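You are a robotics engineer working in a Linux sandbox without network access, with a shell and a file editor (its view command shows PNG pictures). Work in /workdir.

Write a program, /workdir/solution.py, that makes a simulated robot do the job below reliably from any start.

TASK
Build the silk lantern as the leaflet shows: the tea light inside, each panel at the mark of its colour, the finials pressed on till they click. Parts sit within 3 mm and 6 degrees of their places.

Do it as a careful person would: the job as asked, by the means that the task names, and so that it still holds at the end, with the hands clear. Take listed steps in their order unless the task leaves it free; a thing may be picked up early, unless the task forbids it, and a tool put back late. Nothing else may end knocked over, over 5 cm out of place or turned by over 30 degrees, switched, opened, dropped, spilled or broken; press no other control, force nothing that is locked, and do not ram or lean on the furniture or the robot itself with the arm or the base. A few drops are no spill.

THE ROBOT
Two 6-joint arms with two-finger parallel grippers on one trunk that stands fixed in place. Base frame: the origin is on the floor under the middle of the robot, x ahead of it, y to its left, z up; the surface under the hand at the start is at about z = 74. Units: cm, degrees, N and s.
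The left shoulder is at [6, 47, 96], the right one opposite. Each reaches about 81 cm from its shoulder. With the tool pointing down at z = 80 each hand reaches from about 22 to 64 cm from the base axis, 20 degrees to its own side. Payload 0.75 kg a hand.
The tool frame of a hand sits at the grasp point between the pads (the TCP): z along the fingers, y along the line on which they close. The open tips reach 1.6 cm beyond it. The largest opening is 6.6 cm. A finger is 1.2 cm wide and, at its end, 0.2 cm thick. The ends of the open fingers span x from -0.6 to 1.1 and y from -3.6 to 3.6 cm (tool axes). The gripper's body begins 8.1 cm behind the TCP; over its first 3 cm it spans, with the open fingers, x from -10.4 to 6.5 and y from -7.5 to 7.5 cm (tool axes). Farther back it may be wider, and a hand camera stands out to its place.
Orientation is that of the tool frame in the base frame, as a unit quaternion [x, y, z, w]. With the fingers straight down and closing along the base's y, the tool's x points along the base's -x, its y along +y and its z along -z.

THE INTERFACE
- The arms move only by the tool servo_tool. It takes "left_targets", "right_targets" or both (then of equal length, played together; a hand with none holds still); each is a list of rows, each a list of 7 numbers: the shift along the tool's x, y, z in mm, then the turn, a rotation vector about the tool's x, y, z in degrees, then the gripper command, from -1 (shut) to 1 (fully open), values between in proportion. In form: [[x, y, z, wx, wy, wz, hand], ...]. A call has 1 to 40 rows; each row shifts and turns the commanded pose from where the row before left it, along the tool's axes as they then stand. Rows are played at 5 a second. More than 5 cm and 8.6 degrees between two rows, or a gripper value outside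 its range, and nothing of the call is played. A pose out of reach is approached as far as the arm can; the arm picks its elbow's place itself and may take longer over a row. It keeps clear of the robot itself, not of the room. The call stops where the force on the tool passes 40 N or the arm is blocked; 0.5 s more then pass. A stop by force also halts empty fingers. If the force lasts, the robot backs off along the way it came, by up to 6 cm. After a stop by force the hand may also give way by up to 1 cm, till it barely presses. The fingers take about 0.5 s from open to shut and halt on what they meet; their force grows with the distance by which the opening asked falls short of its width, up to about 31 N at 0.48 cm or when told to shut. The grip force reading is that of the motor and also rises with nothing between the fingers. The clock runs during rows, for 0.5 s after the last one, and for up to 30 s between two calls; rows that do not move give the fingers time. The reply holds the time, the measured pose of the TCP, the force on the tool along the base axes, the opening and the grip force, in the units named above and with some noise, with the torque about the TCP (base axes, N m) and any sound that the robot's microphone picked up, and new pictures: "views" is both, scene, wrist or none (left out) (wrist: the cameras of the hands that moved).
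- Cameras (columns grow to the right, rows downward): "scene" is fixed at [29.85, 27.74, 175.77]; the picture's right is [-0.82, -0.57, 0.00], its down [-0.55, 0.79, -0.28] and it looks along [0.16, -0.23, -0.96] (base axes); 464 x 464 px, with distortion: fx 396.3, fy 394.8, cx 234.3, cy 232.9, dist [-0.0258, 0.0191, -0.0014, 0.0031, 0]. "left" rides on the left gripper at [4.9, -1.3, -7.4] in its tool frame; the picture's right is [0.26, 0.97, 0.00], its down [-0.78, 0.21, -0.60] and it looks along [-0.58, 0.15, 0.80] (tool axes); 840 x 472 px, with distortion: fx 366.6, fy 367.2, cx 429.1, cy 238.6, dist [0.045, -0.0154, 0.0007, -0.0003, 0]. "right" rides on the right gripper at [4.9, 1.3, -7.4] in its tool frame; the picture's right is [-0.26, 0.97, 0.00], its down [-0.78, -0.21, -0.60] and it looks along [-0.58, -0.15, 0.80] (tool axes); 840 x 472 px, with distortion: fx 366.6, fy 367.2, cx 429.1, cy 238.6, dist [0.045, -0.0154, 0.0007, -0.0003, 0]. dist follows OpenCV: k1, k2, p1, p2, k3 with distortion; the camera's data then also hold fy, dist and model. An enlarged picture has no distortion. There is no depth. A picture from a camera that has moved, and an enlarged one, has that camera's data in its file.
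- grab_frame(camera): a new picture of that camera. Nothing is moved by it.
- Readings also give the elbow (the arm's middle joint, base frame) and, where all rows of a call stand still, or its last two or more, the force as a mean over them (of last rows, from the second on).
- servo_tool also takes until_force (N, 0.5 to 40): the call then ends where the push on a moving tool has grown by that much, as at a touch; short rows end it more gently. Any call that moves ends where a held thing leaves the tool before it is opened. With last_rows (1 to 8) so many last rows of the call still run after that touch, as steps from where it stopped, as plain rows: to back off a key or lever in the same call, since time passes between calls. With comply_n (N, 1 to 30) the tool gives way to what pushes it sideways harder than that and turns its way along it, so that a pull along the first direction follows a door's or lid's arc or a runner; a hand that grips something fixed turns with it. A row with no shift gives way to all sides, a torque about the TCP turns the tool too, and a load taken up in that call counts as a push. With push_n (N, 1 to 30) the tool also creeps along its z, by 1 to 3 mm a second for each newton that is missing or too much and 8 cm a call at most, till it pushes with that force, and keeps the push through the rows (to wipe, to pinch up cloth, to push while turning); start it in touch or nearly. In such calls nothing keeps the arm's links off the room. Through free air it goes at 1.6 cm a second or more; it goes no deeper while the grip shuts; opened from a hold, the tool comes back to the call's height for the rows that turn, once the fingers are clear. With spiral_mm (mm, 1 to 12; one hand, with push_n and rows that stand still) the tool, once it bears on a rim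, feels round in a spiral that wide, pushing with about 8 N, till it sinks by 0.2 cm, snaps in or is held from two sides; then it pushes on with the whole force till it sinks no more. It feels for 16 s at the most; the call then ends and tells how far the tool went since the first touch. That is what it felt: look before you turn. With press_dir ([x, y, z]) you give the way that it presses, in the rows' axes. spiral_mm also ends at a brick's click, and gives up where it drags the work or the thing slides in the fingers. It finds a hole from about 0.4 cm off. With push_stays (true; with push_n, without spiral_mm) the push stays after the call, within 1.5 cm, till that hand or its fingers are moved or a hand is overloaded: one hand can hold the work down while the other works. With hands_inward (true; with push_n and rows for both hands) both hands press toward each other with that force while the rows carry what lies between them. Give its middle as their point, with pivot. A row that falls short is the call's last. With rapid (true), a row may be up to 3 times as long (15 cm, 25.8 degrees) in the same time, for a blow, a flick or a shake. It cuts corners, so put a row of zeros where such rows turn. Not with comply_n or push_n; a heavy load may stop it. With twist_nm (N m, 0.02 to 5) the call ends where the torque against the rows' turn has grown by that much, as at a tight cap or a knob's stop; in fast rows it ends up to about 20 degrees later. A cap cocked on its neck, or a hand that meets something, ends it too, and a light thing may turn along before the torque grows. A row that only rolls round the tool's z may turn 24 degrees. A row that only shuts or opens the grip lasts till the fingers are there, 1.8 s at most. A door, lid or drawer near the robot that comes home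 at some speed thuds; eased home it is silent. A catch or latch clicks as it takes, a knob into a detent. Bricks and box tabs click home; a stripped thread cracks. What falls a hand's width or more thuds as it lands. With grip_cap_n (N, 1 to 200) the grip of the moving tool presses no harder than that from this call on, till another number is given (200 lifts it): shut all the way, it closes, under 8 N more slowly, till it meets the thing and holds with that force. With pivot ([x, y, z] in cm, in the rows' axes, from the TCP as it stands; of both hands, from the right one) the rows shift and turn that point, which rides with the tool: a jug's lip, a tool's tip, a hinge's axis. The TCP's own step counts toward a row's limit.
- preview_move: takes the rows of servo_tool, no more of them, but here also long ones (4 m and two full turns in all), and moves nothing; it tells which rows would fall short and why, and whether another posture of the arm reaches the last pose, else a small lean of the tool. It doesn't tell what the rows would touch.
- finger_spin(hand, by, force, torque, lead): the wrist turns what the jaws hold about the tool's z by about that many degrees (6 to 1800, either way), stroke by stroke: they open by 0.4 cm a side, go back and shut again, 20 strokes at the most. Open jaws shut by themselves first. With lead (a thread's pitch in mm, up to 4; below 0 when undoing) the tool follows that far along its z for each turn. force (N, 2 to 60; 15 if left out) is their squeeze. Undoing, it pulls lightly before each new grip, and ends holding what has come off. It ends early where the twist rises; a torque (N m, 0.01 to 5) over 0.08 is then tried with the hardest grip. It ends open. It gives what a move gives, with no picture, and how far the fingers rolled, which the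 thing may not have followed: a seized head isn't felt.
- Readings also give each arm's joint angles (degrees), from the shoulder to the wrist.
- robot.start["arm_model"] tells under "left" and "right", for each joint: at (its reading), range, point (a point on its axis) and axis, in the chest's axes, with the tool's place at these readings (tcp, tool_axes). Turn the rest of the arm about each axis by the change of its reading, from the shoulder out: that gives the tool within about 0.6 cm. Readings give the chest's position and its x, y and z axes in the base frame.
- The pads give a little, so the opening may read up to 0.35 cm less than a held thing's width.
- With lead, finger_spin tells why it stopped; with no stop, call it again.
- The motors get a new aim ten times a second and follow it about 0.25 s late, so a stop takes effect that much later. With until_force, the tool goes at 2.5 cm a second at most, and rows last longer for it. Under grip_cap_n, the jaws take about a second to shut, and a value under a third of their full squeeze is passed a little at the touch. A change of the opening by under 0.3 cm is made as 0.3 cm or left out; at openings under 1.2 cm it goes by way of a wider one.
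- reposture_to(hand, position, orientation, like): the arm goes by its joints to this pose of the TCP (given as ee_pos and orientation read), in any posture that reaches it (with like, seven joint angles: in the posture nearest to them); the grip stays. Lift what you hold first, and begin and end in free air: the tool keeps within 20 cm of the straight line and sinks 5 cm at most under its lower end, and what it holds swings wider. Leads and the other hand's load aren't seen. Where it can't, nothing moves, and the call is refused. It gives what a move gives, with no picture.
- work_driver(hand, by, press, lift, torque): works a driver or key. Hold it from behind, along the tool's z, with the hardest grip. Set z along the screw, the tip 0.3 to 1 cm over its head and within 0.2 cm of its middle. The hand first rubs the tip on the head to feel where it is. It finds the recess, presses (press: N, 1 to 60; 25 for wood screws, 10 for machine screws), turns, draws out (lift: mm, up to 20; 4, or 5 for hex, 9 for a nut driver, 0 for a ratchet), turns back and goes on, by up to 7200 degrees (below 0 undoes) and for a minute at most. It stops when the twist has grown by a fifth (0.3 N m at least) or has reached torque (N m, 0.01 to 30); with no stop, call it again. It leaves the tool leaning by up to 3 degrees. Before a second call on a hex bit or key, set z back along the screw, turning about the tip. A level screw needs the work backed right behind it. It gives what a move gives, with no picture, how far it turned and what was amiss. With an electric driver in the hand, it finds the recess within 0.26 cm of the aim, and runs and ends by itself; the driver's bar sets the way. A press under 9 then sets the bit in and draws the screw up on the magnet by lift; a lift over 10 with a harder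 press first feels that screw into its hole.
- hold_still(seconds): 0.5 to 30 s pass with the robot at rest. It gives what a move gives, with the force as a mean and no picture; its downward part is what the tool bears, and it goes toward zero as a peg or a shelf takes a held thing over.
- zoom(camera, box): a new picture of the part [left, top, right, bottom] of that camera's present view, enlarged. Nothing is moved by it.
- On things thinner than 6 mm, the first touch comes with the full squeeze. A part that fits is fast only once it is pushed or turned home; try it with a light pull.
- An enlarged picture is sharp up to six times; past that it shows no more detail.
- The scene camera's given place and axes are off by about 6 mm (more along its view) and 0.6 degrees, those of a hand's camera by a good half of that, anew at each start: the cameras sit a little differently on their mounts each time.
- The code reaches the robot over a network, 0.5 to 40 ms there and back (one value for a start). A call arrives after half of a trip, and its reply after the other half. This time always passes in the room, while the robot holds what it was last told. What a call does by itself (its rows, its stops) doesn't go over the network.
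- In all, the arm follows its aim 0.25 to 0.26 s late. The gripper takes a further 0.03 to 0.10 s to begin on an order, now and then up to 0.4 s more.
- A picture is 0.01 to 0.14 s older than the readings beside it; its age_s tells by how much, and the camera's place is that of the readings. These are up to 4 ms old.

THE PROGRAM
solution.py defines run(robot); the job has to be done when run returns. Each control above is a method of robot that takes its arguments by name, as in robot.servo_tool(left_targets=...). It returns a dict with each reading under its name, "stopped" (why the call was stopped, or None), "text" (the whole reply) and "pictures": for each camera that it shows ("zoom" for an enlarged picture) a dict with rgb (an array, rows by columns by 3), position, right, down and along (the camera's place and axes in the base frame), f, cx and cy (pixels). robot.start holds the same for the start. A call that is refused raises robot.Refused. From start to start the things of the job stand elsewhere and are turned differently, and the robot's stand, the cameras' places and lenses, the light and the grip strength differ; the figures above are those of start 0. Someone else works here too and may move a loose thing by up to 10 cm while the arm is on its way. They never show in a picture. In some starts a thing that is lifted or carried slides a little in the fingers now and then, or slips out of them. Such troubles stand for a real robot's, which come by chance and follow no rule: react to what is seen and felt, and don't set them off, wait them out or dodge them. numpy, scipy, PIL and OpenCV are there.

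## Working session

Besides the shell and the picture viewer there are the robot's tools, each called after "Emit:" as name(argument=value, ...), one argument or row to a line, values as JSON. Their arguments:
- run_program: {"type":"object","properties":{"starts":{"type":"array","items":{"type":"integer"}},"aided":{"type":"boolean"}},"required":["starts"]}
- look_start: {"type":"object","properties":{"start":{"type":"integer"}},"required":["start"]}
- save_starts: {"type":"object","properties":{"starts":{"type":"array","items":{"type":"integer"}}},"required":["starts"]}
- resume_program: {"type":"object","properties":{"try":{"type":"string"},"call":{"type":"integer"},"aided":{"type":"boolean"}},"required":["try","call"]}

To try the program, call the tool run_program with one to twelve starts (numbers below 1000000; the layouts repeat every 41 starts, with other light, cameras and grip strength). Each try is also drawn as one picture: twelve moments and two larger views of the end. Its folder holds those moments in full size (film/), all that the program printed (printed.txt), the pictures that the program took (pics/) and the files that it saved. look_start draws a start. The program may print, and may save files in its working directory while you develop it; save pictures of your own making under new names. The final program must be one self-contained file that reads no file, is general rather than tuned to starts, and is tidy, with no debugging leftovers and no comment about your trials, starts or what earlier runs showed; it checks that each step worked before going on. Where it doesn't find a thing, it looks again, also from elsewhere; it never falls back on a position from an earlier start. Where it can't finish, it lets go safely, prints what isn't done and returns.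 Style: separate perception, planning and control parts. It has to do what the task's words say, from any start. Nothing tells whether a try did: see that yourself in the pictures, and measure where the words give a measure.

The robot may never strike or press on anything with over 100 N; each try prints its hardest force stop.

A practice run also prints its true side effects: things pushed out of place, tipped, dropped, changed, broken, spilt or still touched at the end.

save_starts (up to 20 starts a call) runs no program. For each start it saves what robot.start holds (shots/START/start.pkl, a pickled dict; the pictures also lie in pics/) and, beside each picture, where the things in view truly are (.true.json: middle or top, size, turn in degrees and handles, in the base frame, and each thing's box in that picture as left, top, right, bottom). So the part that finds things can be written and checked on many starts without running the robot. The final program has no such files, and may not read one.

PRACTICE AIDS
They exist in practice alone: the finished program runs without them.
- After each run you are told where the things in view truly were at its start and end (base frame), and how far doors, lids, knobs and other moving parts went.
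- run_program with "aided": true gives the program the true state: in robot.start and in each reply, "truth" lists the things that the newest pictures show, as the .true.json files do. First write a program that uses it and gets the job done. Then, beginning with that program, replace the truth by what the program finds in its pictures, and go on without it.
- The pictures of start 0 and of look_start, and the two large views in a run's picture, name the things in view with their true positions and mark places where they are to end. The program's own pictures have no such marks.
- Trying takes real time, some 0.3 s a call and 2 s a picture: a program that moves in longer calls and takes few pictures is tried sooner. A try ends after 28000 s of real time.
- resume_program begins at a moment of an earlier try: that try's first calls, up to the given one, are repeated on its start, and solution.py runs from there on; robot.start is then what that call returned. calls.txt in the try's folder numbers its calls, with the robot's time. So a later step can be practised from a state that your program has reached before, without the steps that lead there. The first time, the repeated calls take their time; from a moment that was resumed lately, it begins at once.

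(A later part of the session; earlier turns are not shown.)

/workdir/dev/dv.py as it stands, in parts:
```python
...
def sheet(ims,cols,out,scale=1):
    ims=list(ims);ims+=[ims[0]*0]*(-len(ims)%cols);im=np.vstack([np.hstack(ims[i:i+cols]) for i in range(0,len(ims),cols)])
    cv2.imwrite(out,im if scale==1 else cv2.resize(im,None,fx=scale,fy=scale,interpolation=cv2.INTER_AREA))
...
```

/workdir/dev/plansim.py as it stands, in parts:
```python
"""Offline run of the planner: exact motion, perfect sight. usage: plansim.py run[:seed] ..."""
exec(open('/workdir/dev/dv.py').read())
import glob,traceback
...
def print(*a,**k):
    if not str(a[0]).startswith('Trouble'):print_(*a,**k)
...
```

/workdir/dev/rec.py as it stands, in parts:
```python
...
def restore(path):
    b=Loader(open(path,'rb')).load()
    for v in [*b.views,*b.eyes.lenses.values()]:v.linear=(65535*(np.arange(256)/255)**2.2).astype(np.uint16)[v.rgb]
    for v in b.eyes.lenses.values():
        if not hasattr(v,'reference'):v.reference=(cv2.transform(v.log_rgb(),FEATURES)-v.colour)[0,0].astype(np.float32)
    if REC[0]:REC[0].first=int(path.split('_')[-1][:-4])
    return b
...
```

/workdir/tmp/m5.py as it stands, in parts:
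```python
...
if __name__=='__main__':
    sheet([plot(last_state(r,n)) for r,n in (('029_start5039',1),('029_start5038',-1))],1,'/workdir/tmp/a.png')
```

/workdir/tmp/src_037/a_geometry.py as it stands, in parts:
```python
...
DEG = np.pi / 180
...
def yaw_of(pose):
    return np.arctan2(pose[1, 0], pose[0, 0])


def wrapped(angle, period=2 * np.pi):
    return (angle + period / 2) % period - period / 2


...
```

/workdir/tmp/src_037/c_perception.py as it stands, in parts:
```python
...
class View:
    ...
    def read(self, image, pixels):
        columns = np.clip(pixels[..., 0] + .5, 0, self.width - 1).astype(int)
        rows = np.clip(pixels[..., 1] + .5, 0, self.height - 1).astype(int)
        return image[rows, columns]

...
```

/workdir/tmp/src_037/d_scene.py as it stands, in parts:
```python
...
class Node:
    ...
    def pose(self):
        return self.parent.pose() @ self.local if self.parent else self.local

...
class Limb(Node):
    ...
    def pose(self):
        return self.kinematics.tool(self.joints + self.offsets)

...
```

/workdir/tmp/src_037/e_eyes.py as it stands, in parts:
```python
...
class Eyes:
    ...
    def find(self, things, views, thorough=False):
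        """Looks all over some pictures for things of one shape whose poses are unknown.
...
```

Emit:
run_program(
  starts=[7013,7014,7015,7016,7018,7019,7021,7022,7023,7024,7025,7027],
)

```text
start 7013: the program ran to its end; ended at 1576 s after 990 calls; force stops 0; side effects: none; picture: runs/038_start7013/film.png
truly, at the start (base frame, cm): lantern base middle [46.8, 5.8, 80.3], turned 14.0 degrees; grooved post middle [47.3, -11.4, 79.5], turned -89.0 degrees; grooved post middle [53.8, -11.3, 79.5], turned -89.0 degrees; grooved post middle [47.4, -17.4, 79.5], turned -89.0 degrees; grooved post middle [53.9, -17.3, 79.5], turned -89.0 degrees; battery tea light middle [32.4, 24.2, 76.7], turned -149.0 degrees; red silk panel middle [46.0, 25.7, 79.3], turned -83.0 degrees; blue silk panel middle [56.9, 27.1, 79.3], turned -83.0 degrees; black silk panel middle [51.5, 26.4, 79.3], turned -83.0 degrees; yellow silk panel middle [40.6, 25.0, 79.3], turned -83.0 degrees; lantern top frame middle [36.1, -19.0, 76.4], turned -89.0 degrees; gold finial middle [48.0, -23.1, 75.8], turned 91.0 degrees; gold finial middle [55.9, -21.1, 75.8], turned 38.0 degrees; gold finial middle [51.5, -33.2, 75.0], turned 66.0 degrees; gold finial middle [53.8, -28.0, 75.8], turned 91.0 degrees; panel board middle [46.2, 25.7, 75.3], turned -83.0 degrees
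truly, at the end (base frame, cm): lantern base middle [34.7, 1.9, 80.3], turned -16.0 degrees; grooved post middle [28.5, -1.6, 80.1], turned -106.0 degrees; grooved post middle [40.9, 5.3, 80.1], turned -105.0 degrees; grooved post middle [38.1, -4.3, 80.1], turned -16.0 degrees; battery tea light middle [34.7, 1.9, 77.1], turned 12.0 degrees; blue silk panel middle [39.5, 0.5, 80.3], turned -106.0 degrees; black silk panel middle [36.1, 6.7, 80.3], turned -16.0 degrees; lantern top frame middle [34.7, 1.9, 85.3], turned 164.0 degrees; gold finial middle [40.9, 5.3, 86.8], turned 160.0 degrees; gold finial middle [28.5, -1.6, 86.8], turned 103.0 degrees; gold finial middle [38.2, -4.3, 86.8], turned 54.0 degrees; gold finial middle [31.2, 8.0, 86.8], turned 169.0 degrees; panel board middle [45.9, 25.7, 75.3], turned -82.0 degrees; post board middle [42.9, -19.0, 75.2], turned -89.0 degrees
The lantern is built.
calls 990 pictures 214 t 1576.1 real 2979 s, in calls 2302 s

start 7014: the program ran to its end; ended at 1638 s after 1026 calls; force stops 0; side effects: none; picture: runs/038_start7014/film.png
truly, at the start (base frame, cm): lantern base middle [33.4, 12.6, 80.3], turned 87.0 degrees; grooved post middle [44.5, -8.0, 79.5], turned -90.0 degrees; grooved post middle [51.0, -8.0, 79.5], turned -90.0 degrees; grooved post middle [44.5, -14.0, 79.5], turned -90.0 degrees; grooved post middle [51.0, -14.0, 79.5], turned -90.0 degrees; battery tea light middle [29.8, 25.3, 76.7], turned 8.0 degrees; red silk panel middle [41.7, 33.2, 79.3], turned -82.0 degrees; blue silk panel middle [52.6, 34.6, 79.3], turned -82.0 degrees; black silk panel middle [47.2, 33.9, 79.3], turned -82.0 degrees; yellow silk panel middle [36.3, 32.5, 79.3], turned -82.0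 degrees; lantern top frame middle [33.2, -15.5, 76.4], turned -90.0 degrees; gold finial middle [45.8, -17.8, 75.8], turned -111.0 degrees; gold finial middle [50.8, -19.7, 75.8], turned 90.0 degrees; gold finial middle [46.1, -23.6, 75.8], turned -103.0 degrees; gold finial middle [50.0, -28.0, 75.0], turned 157.0 degrees; post board middle [40.0, -15.5, 75.2], turned -90.0 degrees
truly, at the end (base frame, cm): lantern base middle [28.3, 4.1, 80.3], turned 89.0 degrees; grooved post middle [33.3, 9.0, 80.1], turned -93.0 degrees; grooved post middle [23.2, -0.8, 80.1], turned -92.0 degrees; grooved post middle [33.1, -1.0, 80.1], turned -2.0 degrees; battery tea light middle [28.2, 4.1, 77.1], turned -3.0 degrees; red silk panel middle [33.2, 4.0, 80.3], turned 89.0 degrees; blue silk panel middle [28.4, 9.1, 80.3], turned 179.0 degrees; lantern top frame middle [28.3, 4.0, 85.3], turned 179.0 degrees; gold finial middle [23.4, 9.2, 86.8], turned -125.0 degrees; gold finial middle [33.1, -1.0, 86.8], turned 108.0 degrees; gold finial middle [33.4, 9.0, 86.8], turned -153.0 degrees; gold finial middle [23.1, -0.8, 86.8], turned 112.0 degrees; panel board middle [41.8, 33.2, 75.3], turned -83.0 degrees; post board middle [40.0, -15.5, 75.2], turned -90.0 degrees
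Trouble: the base is not where it was
The lantern is built.
calls 1026 pictures 222 t 1637.7 real 2930 s, in calls 2209 s

start 7015: the program ran to its end; ended at 1597 s after 1041 calls; force stops 0; side effects: none; picture: runs/038_start7015/film.png
truly, at the start (base frame, cm): lantern base middle [50.4, -2.0, 80.3], turned 92.0 degrees; grooved post middle [48.2, -23.8, 79.5], turned -92.0 degrees; grooved post middle [54.7, -24.0, 79.5], turned -92.0 degrees; grooved post middle [48.1, -29.8, 79.5], turned -92.0 degrees; grooved post middle [54.6, -30.0, 79.5], turned -92.0 degrees; battery tea light middle [35.0, 16.5, 76.7], turned -141.0 degrees; red silk panel middle [46.2, 20.1, 79.3], turned -100.0 degrees; blue silk panel middle [57.1, 18.3, 79.3], turned -100.0 degrees; black silk panel middle [51.7, 19.2, 79.3], turned -100.0 degrees; yellow silk panel middle [40.8, 21.0, 79.3], turned -100.0 degrees; lantern top frame middle [36.7, -31.0, 76.4], turned -92.0 degrees; gold finial middle [48.4, -35.5, 75.8], turned 88.0 degrees; gold finial middle [54.2, -35.7, 75.8], turned 88.0 degrees; gold finial middle [48.2, -40.5, 75.8], turned 88.0 degrees; gold finial middle [54.9, -42.4, 75.8], turned 32.0 degrees; panel board middle [46.4, 20.1, 75.3], turned -100.0 degrees
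truly, at the end (base frame, cm): lantern base middle [34.8, 3.1, 80.3], turned 102.0 degrees; grooved post middle [28.9, 6.9, 80.1], turned -78.0 degrees; grooved post middle [31.0, -2.9, 80.1], turned 11.0 degrees; grooved post middle [38.7, 9.0, 80.1], turned -78.0 degrees; grooved post middle [40.7, -0.8, 80.1], turned 11.0 degrees; battery tea light middle [34.8, 3.1, 77.1], turned -13.0 degrees; red silk panel middle [39.7, 4.1, 80.3], turned -79.0 degrees; blue silk panel middle [33.8, 8.0, 80.3], turned 12.0 degrees; black silk panel middle [29.9, 2.1, 80.3], turned -78.0 degrees; yellow silk panel middle [35.8, -1.9, 80.3], turned -168.0 degrees; lantern top frame middle [34.9, 3.0, 85.3], turned -168.0 degrees; gold finial middle [38.7, 9.0, 86.8], turned 64.0 degrees; gold finial middle [31.0, -2.9, 86.8], turned 157.0 degrees; gold finial middle [40.7, -0.8, 86.8], turned 38.0 degrees; gold finial middle [28.9, 6.9, 86.8], turned 141.0 degrees; post board middle [43.5, -31.2, 75.2], turned -92.0 degrees
The lantern is built.
calls 1041 pictures 222 t 1597.0 real 3085 s, in calls 2350 s

start 7016: the program ran to its end; ended at 1638 s after 1054 calls; force stops 0; side effects: none; picture: runs/038_start7016/film.png
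truly, at the start (base frame, cm): lantern base middle [44.1, 13.0, 80.3], turned 78.0 degrees; grooved post middle [46.3, -3.1, 79.5], turned -89.0 degrees; grooved post middle [52.7, -2.9, 79.5], turned -89.0 degrees; grooved post middle [46.4, -9.1, 79.5], turned -89.0 degrees; grooved post middle [52.9, -8.9, 79.5], turned -89.0 degrees; battery tea light middle [30.8, 24.5, 76.4], turned 82.0 degrees; red silk panel middle [40.3, 32.8, 79.3], turned -92.0 degrees; blue silk panel middle [51.3, 32.5, 79.3], turned -92.0 degrees; black silk panel middle [45.8, 32.7, 79.3], turned -92.0 degrees; yellow silk panel middle [34.8, 33.0, 79.3], turned -92.0 degrees; lantern top frame middle [35.1, -10.9, 76.4], turned -89.0 degrees; gold finial middle [45.8, -13.7, 75.8], turned -118.0 degrees; gold finial middle [50.4, -13.0, 75.8], turned -43.0 degrees; gold finial middle [47.2, -19.8, 75.8], turned 91.0 degrees; gold finial middle [49.8, -28.0, 75.0], turned -123.0 degrees; post board middle [41.9, -10.7, 75.2], turned -89.0 degrees
truly, at the end (base frame, cm): lantern base middle [28.8, 9.2, 80.3], turned 98.0 degrees; grooved post middle [33.2, 14.8, 80.1], turned -173.0 degrees; grooved post middle [24.5, 3.6, 80.1], turned -82.0 degrees; grooved post middle [34.5, 4.9, 80.1], turned -82.0 degrees; grooved post middle [23.2, 13.4, 80.1], turned 7.0 degrees; battery tea light middle [28.8, 9.2, 77.1], turned -89.0 degrees; red silk panel middle [33.8, 9.8, 80.3], turned 97.0 degrees; blue silk panel middle [28.3, 14.1, 80.3], turned -172.0 degrees; black silk panel middle [23.9, 8.5, 80.3], turned 98.0 degrees; yellow silk panel middle [29.5, 4.2, 80.3], turned -172.0 degrees; lantern top frame middle [28.9, 9.1, 85.3], turned 8.0 degrees; gold finial middle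 [23.2, 13.5, 86.8], turned -40.0 degrees; gold finial middle [24.6, 3.6, 86.8], turned -41.0 degrees; gold finial middle [34.5, 4.9, 86.8], turned 177.0 degrees; gold finial middle [33.1, 14.8, 86.8], turned -139.0 degrees; panel board middle [40.2, 32.9, 75.3], turned -91.0 degrees
The lantern is built.
calls 1054 pictures 227 t 1638.3 real 3023 s, in calls 2299 s

start 7018: the program ran to its end; ended at 1836 s after 1107 calls; force stops 0; side effects: none; picture: runs/038_start7018/film.png
truly, at the start (base frame, cm): lantern base middle [44.9, 0.0, 80.3], turned 170.0 degrees; grooved post middle [52.6, -18.2, 79.5], turned -83.0 degrees; grooved post middle [59.1, -17.5, 79.5], turned -83.0 degrees; grooved post middle [53.3, -24.2, 79.5], turned -83.0 degrees; grooved post middle [59.8, -23.4, 79.5], turned -83.0 degrees; battery tea light middle [37.2, 27.3, 76.5], turned 80.0 degrees; red silk panel middle [51.4, 21.0, 79.3], turned -96.0 degrees; blue silk panel middle [62.4, 19.9, 79.3], turned -96.0 degrees; black silk panel middle [56.9, 20.5, 79.3], turned -96.0 degrees; yellow silk panel middle [46.0, 21.5, 79.3], turned -96.0 degrees; lantern top frame middle [42.3, -27.0, 76.4], turned -83.0 degrees; gold finial middle [54.5, -29.8, 75.8], turned 97.0 degrees; gold finial middle [58.6, -31.0, 75.8], turned 26.0 degrees; gold finial middle [52.9, -34.1, 75.8], turned 142.0 degrees; gold finial middle [60.8, -34.1, 75.8], turned 97.0 degrees; post board middle [49.0, -26.2, 75.2], turned -83.0 degrees
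truly, at the end (base frame, cm): lantern base middle [41.0, -2.2, 80.3], turned 156.0 degrees; grooved post middle [38.5, 4.4, 80.1], turned -114.0 degrees; grooved post middle [43.6, -8.8, 80.1], turned -113.0 degrees; grooved post middle [47.6, 0.4, 80.2], turned 157.0 degrees; grooved post middle [34.4, -4.8, 80.2], turned -25.0 degrees; battery tea light middle [41.0, -2.1, 77.1], turned -142.0 degrees; red silk panel middle [43.0, 2.4, 80.3], turned -24.0 degrees; blue silk panel middle [36.5, -0.2, 80.3], turned -114.0 degrees; black silk panel middle [39.0, -6.8, 80.3], turned -24.0 degrees; lantern top frame middle [41.0, -2.3, 85.3], turned 156.0 degrees; gold finial middle [38.5, 4.4, 86.8], turned 57.0 degrees; gold finial middle [43.6, -8.8, 86.8], turned 52.0 degrees; gold finial middle [47.6, 0.4, 86.8], turned -135.0 degrees; gold finial middle [34.5, -4.8, 86.8], turned 123.0 degrees; post board middle [49.0, -26.2, 75.2], turned -84.0 degrees; panel board middle [51.7, 21.0, 75.3], turned -95.0 degrees
Trouble: the base is not where it was
Trouble: the base is not to be found
The lantern is built.
calls 1107 pictures 231 t 1835.9 real 3163 s, in calls 2417 s

start 7019: the program ran to its end; ended at 1610 s after 1105 calls; force stops 0; side effects: none; picture: runs/038_start7019/film.png
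truly, at the start (base frame, cm): lantern base middle [49.1, -1.8, 80.3], turned -132.0 degrees; grooved post middle [47.7, -18.4, 79.5], turned -90.0 degrees; grooved post middle [54.2, -18.5, 79.5], turned -90.0 degrees; grooved post middle [47.7, -24.4, 79.5], turned -90.0 degrees; grooved post middle [54.2, -24.5, 79.5], turned -90.0 degrees; battery tea light middle [32.1, 23.7, 76.7], turned 98.0 degrees; red silk panel middle [44.9, 17.5, 79.3], turned -90.0 degrees; blue silk panel middle [55.9, 17.5, 79.3], turned -90.0 degrees; black silk panel middle [50.4, 17.5, 79.3], turned -90.0 degrees; yellow silk panel middle [39.4, 17.5, 79.3], turned -90.0 degrees; lantern top frame middle [36.4, -25.9, 76.4], turned -90.0 degrees; gold finial middle [48.2, -30.1, 75.8], turned 90.0 degrees; gold finial middle [54.0, -30.2, 75.8], turned 90.0 degrees; gold finial middle [46.9, -33.4, 75.8], turned -166.0 degrees; gold finial middle [54.0, -35.2, 75.8], turned 90.0 degrees; panel board middle [45.0, 17.5, 75.3], turned -90.0 degrees
truly, at the end (base frame, cm): lantern base middle [32.7, 2.3, 80.3], turned -83.0 degrees; grooved post middle [38.3, -2.1, 80.1], turned -81.0 degrees; grooved post middle [28.4, -3.3, 80.1], turned 8.0 degrees; grooved post middle [37.0, 7.9, 80.1], turned -82.0 degrees; battery tea light middle [32.7, 2.2, 77.1], turned 91.0 degrees; red silk panel middle [27.8, 1.6, 80.3], turned -83.0 degrees; blue silk panel middle [33.3, -2.7, 80.3], turned 7.0 degrees; black silk panel middle [37.6, 2.9, 80.3], turned -83.0 degrees; yellow silk panel middle [32.1, 7.2, 80.3], turned 7.0 degrees; lantern top frame middle [32.7, 2.3, 85.3], turned -173.0 degrees; gold finial middle [38.3, -2.1, 86.8], turned 31.0 degrees; gold finial middle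 [28.4, -3.3, 86.8], turned -179.0 degrees; gold finial middle [37.0, 7.8, 86.8], turned 153.0 degrees; gold finial middle [27.1, 6.6, 86.8], turned 111.0 degrees; post board middle [43.2, -25.9, 75.2], turned -90.0 degrees; panel board middle [44.7, 17.9, 75.3], turned -91.0 degrees
The lantern is built.
calls 1105 pictures 220 t 1610.4 real 3011 s, in calls 2299 s

start 7021: the program ran to its end; ended at 1663 s after 1022 calls; force stops 0; side effects: none; picture: runs/038_start7021/film.png
truly, at the start (base frame, cm): lantern base middle [53.6, 4.0, 80.3], turned -8.0 degrees; grooved post middle [49.4, -14.2, 79.5], turned -84.0 degrees; grooved post middle [55.8, -13.6, 79.5], turned -84.0 degrees; grooved post middle [49.9, -20.2, 79.5], turned -84.0 degrees; grooved post middle [56.4, -19.5, 79.5], turned -84.0 degrees; battery tea light middle [30.7, 24.8, 76.4], turned 79.0 degrees; red silk panel middle [45.8, 25.2, 79.3], turned -83.0 degrees; blue silk panel middle [56.7, 26.5, 79.3], turned -83.0 degrees; black silk panel middle [51.3, 25.8, 79.3], turned -83.0 degrees; yellow silk panel middle [40.3, 24.5, 79.3], turned -83.0 degrees; lantern top frame middle [38.8, -22.8, 76.4], turned -84.0 degrees; gold finial middle [54.7, -31.5, 75.8], turned 139.0 degrees; panel board middle [45.9, 25.2, 75.3], turned -83.0 degrees
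truly, at the end (base frame, cm): lantern base middle [34.8, 5.8, 80.3], turned 11.0 degrees; grooved post middle [29.0, 9.7, 80.1], turned -78.0 degrees; grooved post middle [30.8, -0.1, 80.1], turned 101.0 degrees; grooved post middle [38.8, 11.6, 80.1], turned -78.0 degrees; grooved post middle [40.7, 1.8, 80.1], turned 11.0 degrees; battery tea light middle [34.8, 5.8, 77.1], turned -78.0 degrees; red silk panel middle [35.7, 0.8, 80.3], turned 10.0 degrees; blue silk panel middle [39.8, 6.7, 80.3], turned -79.0 degrees; black silk panel middle [33.8, 10.7, 80.3], turned 10.0 degrees; yellow silk panel middle [29.9, 4.8, 80.3], turned -79.0 degrees; lantern top frame middle [34.8, 5.8, 85.3], turned -169.0 degrees; gold finial middle [38.8, 11.6, 86.8], turned 168.0 degrees; gold finial middle [29.0, 9.7, 86.8], turned 114.0 degrees; gold finial middle [40.7, 1.8, 86.8], turned 127.0 degrees; gold finial middle [30.9, -0.1, 86.8], turned -180.0 degrees; panel board middle [46.0, 25.2, 75.3], turned -83.0 degrees
Trouble: the finial is not where it was
The lantern is built.
calls 1022 pictures 219 t 1662.8 real 3041 s, in calls 2310 s

start 7022: the program ran to its end; ended at 1512 s after 956 calls; force stops 0; side effects: none; picture: runs/038_start7022/film.png
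truly, at the start (base frame, cm): lantern base middle [52.4, 1.5, 80.3], turned 130.0 degrees; grooved post middle [51.9, -17.4, 79.5], turned -90.0 degrees; grooved post middle [58.4, -17.3, 79.5], turned -90.0 degrees; grooved post middle [52.0, -23.4, 79.5], turned -90.0 degrees; grooved post middle [58.5, -23.3, 79.5], turned -90.0 degrees; battery tea light middle [36.0, 17.3, 76.4], turned 143.0 degrees; red silk panel middle [45.0, 24.3, 79.3], turned -103.0 degrees; blue silk panel middle [55.8, 21.8, 79.3], turned -103.0 degrees; black silk panel middle [50.4, 23.0, 79.3], turned -103.0 degrees; yellow silk panel middle [39.7, 25.5, 79.3], turned -103.0 degrees; lantern top frame middle [40.7, -24.9, 76.4], turned -90.0 degrees; gold finial middle [49.7, -28.8, 75.8], turned 64.0 degrees; gold finial middle [58.3, -29.0, 75.8], turned 90.0 degrees; gold finial middle [49.9, -32.6, 75.8], turned -132.0 degrees; gold finial middle [60.2, -38.4, 75.0], turned 68.0 degrees; panel board middle [45.2, 24.2, 75.3], turned -103.0 degrees
truly, at the end (base frame, cm): lantern base middle [32.6, 3.8, 80.3], turned 100.0 degrees; grooved post middle [26.8, 7.9, 80.1], turned 10.0 degrees; grooved post middle [28.5, -2.0, 80.1], turned 100.0 degrees; grooved post middle [36.7, 9.6, 80.2], turned -80.0 degrees; grooved post middle [38.4, -0.2, 80.1], turned 11.0 degrees; battery tea light middle [32.6, 3.8, 77.1], turned 178.0 degrees; red silk panel middle [37.5, 4.7, 80.3], turned -81.0 degrees; blue silk panel middle [31.8, 8.7, 80.3], turned 10.0 degrees; black silk panel middle [27.7, 3.0, 80.3], turned -81.0 degrees; yellow silk panel middle [33.4, -1.1, 80.3], turned -170.0 degrees; lantern top frame middle [32.6, 3.8, 85.3], turned -170.0 degrees; gold finial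 middle [38.4, -0.3, 86.8], turned 38.0 degrees; gold finial middle [26.8, 7.9, 86.8], turned 138.0 degrees; gold finial middle [36.7, 9.6, 86.8], turned -147.0 degrees; gold finial middle [28.5, -2.0, 86.8], turned -163.0 degrees; panel board middle [45.2, 24.2, 75.3], turned -103.0 degrees
The lantern is built.
calls 956 pictures 211 t 1511.6 real 2871 s, in calls 2198 s

start 7023: the program ran to its end; ended at 1695 s after 1105 calls; force stops 0; side effects: none; picture: runs/038_start7023/film.png
truly, at the start (base frame, cm): lantern base middle [50.0, -2.4, 80.3], turned -85.0 degrees; grooved post middle [54.9, -21.5, 79.5], turned -95.0 degrees; grooved post middle [61.4, -22.1, 79.5], turned -95.0 degrees; grooved post middle [54.4, -27.5, 79.5], turned -95.0 degrees; grooved post middle [60.8, -28.0, 79.5], turned -95.0 degrees; battery tea light middle [37.2, 23.5, 76.7], turned -63.0 degrees; red silk panel middle [50.3, 16.2, 79.3], turned -92.0 degrees; blue silk panel middle [61.3, 15.9, 79.3], turned -92.0 degrees; black silk panel middle [55.8, 16.1, 79.3], turned -92.0 degrees; yellow silk panel middle [44.8, 16.4, 79.3], turned -92.0 degrees; lantern top frame middle [43.0, -28.0, 76.4], turned -95.0 degrees; gold finial middle [54.4, -33.2, 75.8], turned 85.0 degrees; gold finial middle [60.2, -33.7, 75.8], turned 85.0 degrees; gold finial middle [52.1, -36.3, 75.8], turned -108.0 degrees; gold finial middle [61.7, -43.3, 75.0], turned -21.0 degrees; panel board middle [50.4, 16.2, 75.3], turned -92.0 degrees
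truly, at the end (base frame, cm): lantern base middle [38.0, 0.5, 80.3], turned -85.0 degrees; grooved post middle [42.6, 5.8, 80.1], turned -85.0 degrees; battery tea light middle [38.1, 0.5, 77.1], turned 79.0 degrees; black silk panel middle [43.0, 0.9, 80.3], turned -85.0 degrees; yellow silk panel middle [37.6, 5.4, 80.3], turned 5.0 degrees; lantern top frame middle [38.0, 0.4, 85.3], turned -175.0 degrees; gold finial middle [43.5, -4.1, 86.8], turned 119.0 degrees; gold finial middle [32.6, 5.0, 86.8], turned 137.0 degrees; gold finial middle [42.6, 5.9, 86.8], turned -132.0 degrees; gold finial middle [33.5, -5.0, 86.8], turned 9.0 degrees; post board middle [49.7, -28.6, 75.2], turned -95.0 degrees; panel board middle [49.6, 16.3, 75.3], turned -92.0 degrees
The lantern is built.
calls 1105 pictures 227 t 1694.6 real 3081 s, in calls 2346 s

start 7024: the program ran to its end; ended at 1633 s after 1042 calls; force stops 0; side effects: none; picture: runs/038_start7024/film.png
truly, at the start (base frame, cm): lantern base middle [38.9, 9.3, 80.3], turned 28.0 degrees; grooved post middle [46.7, -10.1, 79.5], turned -87.0 degrees; grooved post middle [53.2, -9.8, 79.5], turned -87.0 degrees; grooved post middle [47.1, -16.1, 79.5], turned -87.0 degrees; grooved post middle [53.6, -15.8, 79.5], turned -87.0 degrees; battery tea light middle [35.7, 35.6, 76.7], turned -99.0 degrees; red silk panel middle [46.4, 33.9, 79.3], turned -99.0 degrees; blue silk panel middle [57.3, 32.1, 79.3], turned -99.0 degrees; black silk panel middle [51.8, 33.0, 79.3], turned -99.0 degrees; yellow silk panel middle [41.0, 34.7, 79.3], turned -99.0 degrees; lantern top frame middle [35.9, -18.3, 76.4], turned -87.0 degrees; gold finial middle [47.9, -21.8, 75.8], turned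 93.0 degrees; gold finial middle [53.7, -21.5, 75.8], turned 93.0 degrees; gold finial middle [48.2, -26.8, 75.8], turned 93.0 degrees; gold finial middle [56.9, -26.8, 75.8], turned 120.0 degrees; panel board middle [46.5, 33.9, 75.3], turned -99.0 degrees
truly, at the end (base frame, cm): lantern base middle [32.8, 3.2, 80.3], turned -17.0 degrees; grooved post middle [26.5, -0.1, 80.1], turned -106.0 degrees; grooved post middle [39.0, 6.6, 80.1], turned -107.0 degrees; grooved post middle [36.1, -3.0, 80.1], turned -17.0 degrees; battery tea light middle [32.8, 3.3, 77.1], turned -16.0 degrees; red silk panel middle [31.3, -1.6, 80.3], turned 163.0 degrees; black silk panel middle [34.2, 8.0, 80.3], turned -16.0 degrees; yellow silk panel middle [27.9, 4.7, 80.3], turned 73.0 degrees; lantern top frame middle [32.8, 3.3, 85.3], turned 164.0 degrees; gold finial middle [29.4, 9.4, 86.8], turned 75.0 degrees; gold finial middle [36.1, -3.0, 86.8], turned 173.0 degrees; gold finial middle [39.0, 6.6, 86.8], turned 44.0 degrees; gold finial middle [26.5, -0.1, 86.8], turned -118.0 degrees; panel board middle [46.5, 33.9, 75.3], turned -99.0 degrees; post board middle [42.7, -17.9, 75.2], turned -87.0 degrees
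The lantern is built.
calls 1042 pictures 220 t 1632.7 real 2981 s, in calls 2251 s

start 7025: the program ran to its end; ended at 1736 s after 1118 calls; force stops 0; side effects: none; picture: runs/038_start7025/film.png
truly, at the start (base frame, cm): lantern base middle [48.3, 1.2, 80.3], turned -4.0 degrees; grooved post middle [55.0, -17.2, 79.5], turned -93.0 degrees; grooved post middle [61.5, -17.6, 79.5], turned -93.0 degrees; grooved post middle [54.7, -23.2, 79.5], turned -93.0 degrees; grooved post middle [61.2, -23.5, 79.5], turned -93.0 degrees; battery tea light middle [36.7, 17.1, 76.7], turned -52.0 degrees; red silk panel middle [49.9, 19.5, 79.3], turned -85.0 degrees; blue silk panel middle [60.9, 20.4, 79.3], turned -85.0 degrees; black silk panel middle [55.4, 19.9, 79.3], turned -85.0 degrees; yellow silk panel middle [44.4, 19.0, 79.3], turned -85.0 degrees; lantern top frame middle [43.3, -24.1, 76.4], turned -93.0 degrees; gold finial middle [54.9, -28.9, 75.8], turned 87.0 degrees; gold finial middle [60.7, -29.2, 75.8], turned 87.0 degrees; gold finial middle [56.1, -33.1, 75.8], turned 172.0 degrees; gold finial middle [60.4, -34.2, 75.8], turned 87.0 degrees; panel board middle [50.1, 19.5, 75.3], turned -85.0 degrees
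truly, at the end (base frame, cm): lantern base middle [37.6, 1.3, 80.3], turned -2.0 degrees; grooved post middle [42.7, 6.1, 80.2], turned -2.0 degrees; grooved post middle [32.5, -3.6, 80.2], turned -91.0 degrees; grooved post middle [32.8, 6.4, 80.1], turned -2.0 degrees; grooved post middle [42.5, -3.8, 80.1], turned -91.0 degrees; battery tea light middle [37.6, 1.4, 77.1], turned -72.0 degrees; red silk panel middle [37.5, -3.7, 80.3], turned -1.0 degrees; blue silk panel middle [42.6, 1.1, 80.3], turned -91.0 degrees; black silk panel middle [37.7, 6.3, 80.3], turned -2.0 degrees; yellow silk panel middle [32.6, 1.4, 80.3], turned -91.0 degrees; lantern top frame middle [37.6, 1.3, 85.3], turned 178.0 degrees; gold finial middle [32.7, 6.5, 86.8], turned 93.0 degrees; gold finial middle [42.5, -3.8, 86.8], turned 111.0 degrees; gold finial middle [42.7, 6.2, 86.8], turned -68.0 degrees; gold finial middle [32.5, -3.5, 86.8], turned 156.0 degrees; post board middle [50.1, -24.5, 75.2], turned -93.0 degrees
Trouble: the finial is not where it was
The lantern is built.
calls 1118 pictures 228 t 1735.6 real 3133 s, in calls 2425 s

start 7027: the program ran to its end; ended at 1562 s after 1010 calls; force stops 0; side effects: none; picture: runs/038_start7027/film.png
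truly, at the start (base frame, cm): lantern base middle [47.7, 7.3, 80.3], turned -144.0 degrees; grooved post middle [50.3, -14.4, 79.5], turned -95.0 degrees; grooved post middle [56.7, -14.9, 79.5], turned -95.0 degrees; grooved post middle [49.8, -20.4, 79.5], turned -95.0 degrees; grooved post middle [56.3, -20.9, 79.5], turned -95.0 degrees; battery tea light middle [38.0, 36.5, 76.3], turned 8.0 degrees; red silk panel middle [44.9, 27.5, 79.3], turned -90.0 degrees; blue silk panel middle [55.9, 27.5, 79.3], turned -90.0 degrees; black silk panel middle [50.4, 27.5, 79.3], turned -90.0 degrees; yellow silk panel middle [39.4, 27.5, 79.3], turned -90.0 degrees; lantern top frame middle [38.4, -21.0, 76.4], turned -95.0 degrees; gold finial middle [49.8, -26.1, 75.8], turned 85.0 degrees; gold finial middle [56.0, -28.0, 75.8], turned -153.0 degrees; gold finial middle [49.5, -33.0, 75.8], turned 85.0 degrees; gold finial middle [58.2, -32.9, 75.8], turned 130.0 degrees; panel board middle [45.0, 27.5, 75.3], turned -90.0 degrees
truly, at the end (base frame, cm): lantern base middle [33.6, 0.5, 80.3], turned 169.0 degrees; grooved post middle [29.6, 6.4, 80.1], turned -11.0 degrees; grooved post middle [39.4, 4.4, 80.2], turned -101.0 degrees; grooved post middle [37.5, -5.3, 80.1], turned -11.0 degrees; battery tea light middle [33.5, 0.6, 77.1], turned 92.0 degrees; red silk panel middle [34.5, 5.4, 80.3], turned 169.0 degrees; blue silk panel middle [28.6, 1.5, 80.3], turned -102.0 degrees; black silk panel middle [32.5, -4.4, 80.3], turned 169.0 degrees; lantern top frame middle [33.5, 0.5, 85.3], turned 169.0 degrees; gold finial middle [29.6, 6.4, 86.8], turned 52.0 degrees; gold finial middle [37.5, -5.4, 86.8], turned -125.0 degrees; gold finial middle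 [39.4, 4.5, 86.8], turned -175.0 degrees; gold finial middle [27.7, -3.4, 86.8], turned 180.0 degrees; panel board middle [45.0, 27.5, 75.3], turned -90.0 degrees; post board middle [45.2, -21.5, 75.2], turned -95.0 degrees
The lantern is built.
calls 1010 pictures 211 t 1561.5 real 2816 s, in calls 2092 s
```

```bash
cd /workdir; for s in 7018 7014; do echo == $s; grep -nE -B6 -A8 "TROUBLE" runs/038_start$s/notes.txt | grep -vE "home|reach" | cut -c1-170 | head -50; done; python3 - <<'E'
import glob,re,collections
for d in sorted(glob.glob('/workdir/runs/03[68]_start*')):
    L=open(d+'/notes.txt').read().split('\n');out=[];cur=None;n=0
    for l in L:
        if ' PLAN ' in l:cur=l.split(' PLAN ')[1].split(' [')[0].split()[-1];n=0;th=0
        if ' entered ' in l:n+=1
        if ' thread ' in l and cur:
            th+=1
        if ' RESULT ' in l:
            if th>7 or n>1:out.append('%s:%d/%d'%(cur,n,th))
    print(d[-4:],' '.join(out))
E
```

```text
== 7018
650-580 t935.0 drift [ 0.02  0.01 -0.  ] [0.  0.  0.1]
654-584 t939.3 gap 0.55
655-590 t953.7   fit base m 0.56 seen 534 like 0.17 sur 7 [ 19.1  10.5  -0.1  -0.2   0.3 -17.4]
656:590 t953.7 TROUBLE the base is not where it was
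657-590 t953.7 CHECKPOINT 
658-603 t986.2 search 0 ['base'] [[39. -3. 80.]]
659-615 t1010.8 search 1 ['base'] [[39. -3. 80.]]
660-629 t1050.7 search 2 ['base'] [[39. -3. 80.]]
661-641 t1082.0 search 3 ['base'] [[39. -3. 80.]]
662:641 t1082.0 TROUBLE the base is not to be found
663-641 t1082.0 CHECKPOINT 
664-656 t1119.7 search 0 ['base'] [[39. -3. 80.]]
665-669 t1149.9 search 1 ['base'] [[39. -3. 80.]]
666-681 t1176.6 search 2 ['base'] [[39. -3. 80.]]
667-693 t1206.4 search 3 [] []
668-693 t1206.4 PLAN top frame [ 42.65 -26.87  76.37] right tilt -0.0 [0.3  5.1  0.85] 0 0.03
669-697 t1226.4   fit top frame m 0.74 seen 1965 like 0.77 sur 2 [-0.1  0.2 -0.8 -0.3 -0.1  0.2]
670-697 t1226.4 drift [-0.    0.01 -0.02] [-0.1 -0.   0.1]
== 7014
26-64 t171.7 gap 3.67
27-64 t171.7 held [-0.5  0.3 -0.5  0.2 -0.1 -0.2]
28-68 t185.7   fit base m 0.18 seen 1371 like 0.46 sur 0 [ 0.3 -0.5 -0.3 -0.1 -0.2  0.1]
29-68 t185.7   fit tea light m 0.82 seen 498 like 0.90 sur 0 [ 0.1 -0.2 -0.2 -0.2  0.3 -0. ]
30:68 t185.7 TROUBLE the base is not where it was
31-68 t185.7 CHECKPOINT 
32-75 t203.9 search 0 [] []
33-75 t203.9 PLAN tea light [ 29.66  44.04 100.63] left tilt 0.32 [ 0.26 -0.02  2.46] 0 0.02
34-78 t218.9   fit base m 0.87 seen 1329 like 0.77 sur 1 [-0.2 -0.5  0.8 -0.1  0.1 -0.1]
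35-78 t218.9   fit tea light m 0.82 seen 493 like 0.91 sur 0 [ 0.  -0.1 -0.1  0.  -0.   0. ]
36-80 t222.5   fit base m 0.93 seen 2152 like 0.75 sur 3 [-0.9 -0.1 -0.  -0.2  0.1 -0.1]
37-80 t222.5   fit tea light m 0.92 seen 493 like 0.90 sur 0 [ 0. -0. -0. -0.  0.  0.]
38-82 t224.8   fit base m 0.92 seen 2263 like 0.79 sur 2 [ 0.1 -0.4  0.1 -0.  -0.   0. ]
6174 post:1/8
6183 panel:2/8
6191 panel:2/12
6192 panel:2/4 panel:3/9
6197 panel:3/10 panel:1/8
6200 post:2/5
6206 panel:2/8 panel:1/8
6220 post:2/5 panel:1/9 frame:1/10
7013 finial:1/8
7014 panel:3/16
7015 post:2/5 finial:1/8
7016 panel:2/13
7018 finial:2/6
7019 panel:2/12 finial:1/10
7021 
7022 
7023 panel:2/6 finial:2/10
7024 panel:2/8
7025 panel:1/15
7027 panel:3/11
```

```bash
cd /workdir; grep -c " slide " runs/03[5-8]_start*/notes.txt | awk -F: '{printf "%s:%s ", substr($1,15,4), $2}'; echo; grep -E " slide | slid " runs/03[5-8]_start*/notes.txt | awk '{ if ($1 ~ /:[0-9][0-9][0-9]/) print }' | cut -c1-150; cat > tmp/q6.py <<'E'
exec(open('/workdir/dev/dv.py').read())
b=restore('/workdir/runs/038_start7018/state_641.pkl');sc=b.scene;e=b.eyes
print(sc.base.known,sc.base.pose()[:3,3],yaw_of(sc.base.pose())/DEG,len(b.views))
t=time.time();e.find([sc.base],b.views);print(time.time()-t)
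for t in e.trials[1]:print(round(float(t.score),2),t.pose[:3,3],round(wrapped(yaw_of(t.pose),np.pi/2)/DEG),[round(f.matched,2) for _,f in t.fits])
ims=[v.rgb[:,:,::-1].copy() for v in b.views[-5:]]+[cv2.imread('/workdir/runs/038_start7018/fit_0590.jpg')]
sheet(ims,2,'/workdir/tmp/a.png',.9)
E
python tmp/q6.py
```

```text
6150:2 6157:1 6174:2 6177:1 6179:4 6183:1 6186:1 6187:6 6188:2 6190:3 6174:1 6183:1 6191:2 6192:1 6197:2 6200:3 6206:1 6220:1 6192:0 6193:0 6194:0 6195:0 7013:1 7014:2 7015:3 7016:2 7018:2 7019:1 7021:2 7022:2 7023:2 7024:1 7025:3 7027:1 
runs/035_start6150/notes.txt:361 t610.7 slide left [33.29  4.62] 0.92 5.1
runs/035_start6150/notes.txt:378 t658.1 slid [ 1.04 -0.73 -0.    0.    0.    0.19]
runs/035_start6174/notes.txt:101 t256.6 slide left [39.26  5.96] -164.15 28.51
runs/035_start6174/notes.txt:117 t283.9 slid [ 0.24  0.11  0.   -0.    0.   -0.02]
runs/035_start6179/notes.txt:122 t273.2 slide left [27.23  7.29] 179.83 10.68
runs/035_start6179/notes.txt:137 t303.8 slid [-0.48  1.5   0.01 -0.    0.   -0.2 ]
runs/035_start6179/notes.txt:137 t303.8 slide left [27.14  4.42] -179.61 7.65
runs/035_start6179/notes.txt:152 t333.3 slid [-0.68  0.6   0.01 -0.    0.    0.15]
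runs/035_start6187/notes.txt:102 t293.9 slid [-0.94  0.88  0.    0.    0.    0.17]
runs/035_start6187/notes.txt:183 t436.3 slide right [42.07 -7.76] 4.74 35.83
runs/035_start6187/notes.txt:198 t465.0 slid [ 0.17  0.2   0.    0.    0.   -0.04]
runs/035_start6187/notes.txt:413 t776.4 slide left [42.68  0.29] -12.86 22.26
runs/035_start6187/notes.txt:431 t822.1 slid [-0.26 -0.3  -0.    0.   -0.   -0.06]
runs/035_start6187/notes.txt:816 t1321.1 slide right [49.9  -6.79] 14.03 5.96
runs/035_start6187/notes.txt:833 t1361.7 slid [-1.71  0.7   0.    0.    0.    0.25]
runs/035_start6190/notes.txt:737 t1043.9 slide left [44.42  1.94] -170.44 36.91
runs/035_start6190/notes.txt:755 t1086.1 slid [-0.23  0.    0.   -0.    0.    0.02]
runs/035_start6190/notes.txt:755 t1086.1 slide right [36.79 -2.32] -179.27 13.13
runs/035_start6190/notes.txt:771 t1124.6 slid [ 0.63 -0.71  0.    0.   -0.   -0.14]
runs/036_start6191/notes.txt:365 t655.9 slide left [32.83  6.  ] 1.14 2.64
runs/036_start6191/notes.txt:381 t702.8 slid [ 1.76 -1.09 -0.    0.   -0.    0.29]
runs/036_start6200/notes.txt:117 t281.6 slide right [37.31 -0.22] -179.54 13.54
runs/036_start6200/notes.txt:135 t325.3 slid [-0.28  0.25 -0.    0.    0.    0.04]
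runs/036_start6200/notes.txt:367 t645.9 slide right [36.94  4.44] 173.49 7.56
runs/036_start6200/notes.txt:384 t679.7 slid [ 0.53 -0.57  0.    0.    0.   -0.09]
runs/038_start7014/notes.txt:115 t281.7 slid [ 0.74 -0.56  0.    0.    0.   -0.11]
runs/038_start7015/notes.txt:335 t538.7 slide left [33.81  4.33] 177.68 4.05
runs/038_start7015/notes.txt:353 t590.5 slid [ 1.31 -0.96  0.01 -0.    0.    0.22]
runs/038_start7018/notes.txt:574 t916.4 slide right [39.32 -3.04] -7.93 1.8
runs/038_start7021/notes.txt:321 t578.2 slide left [32.83  6.54] -92.74 3.12
runs/038_start7021/notes.txt:336 t617.3 slid [ 1.65 -0.62  0.01 -0.    0.    0.23]
runs/038_start7022/notes.txt:330 t541.5 slide right [33.33  5.3 ] -1.3 3.11
runs/038_start7022/notes.txt:346 t579.6 slid [-0.63 -1.26 -0.   -0.   -0.    0.2 ]
runs/038_start7025/notes.txt:107 t240.2 slid [ 0.94  0.67  0.    0.   -0.   -0.19]
runs/038_start7025/notes.txt:338 t564.1 slide right [37.65  1.69] 81.72 6.59
runs/038_start7025/notes.txt:354 t598.1 slid [-0.21 -0.54  0.   -0.    0.    0.1 ]
False [39.318 -3.04  74.   ] -7.933217052273517 12
2.150838613510132
0.15 [39.318 -3.04  74.   ] -8 []
```

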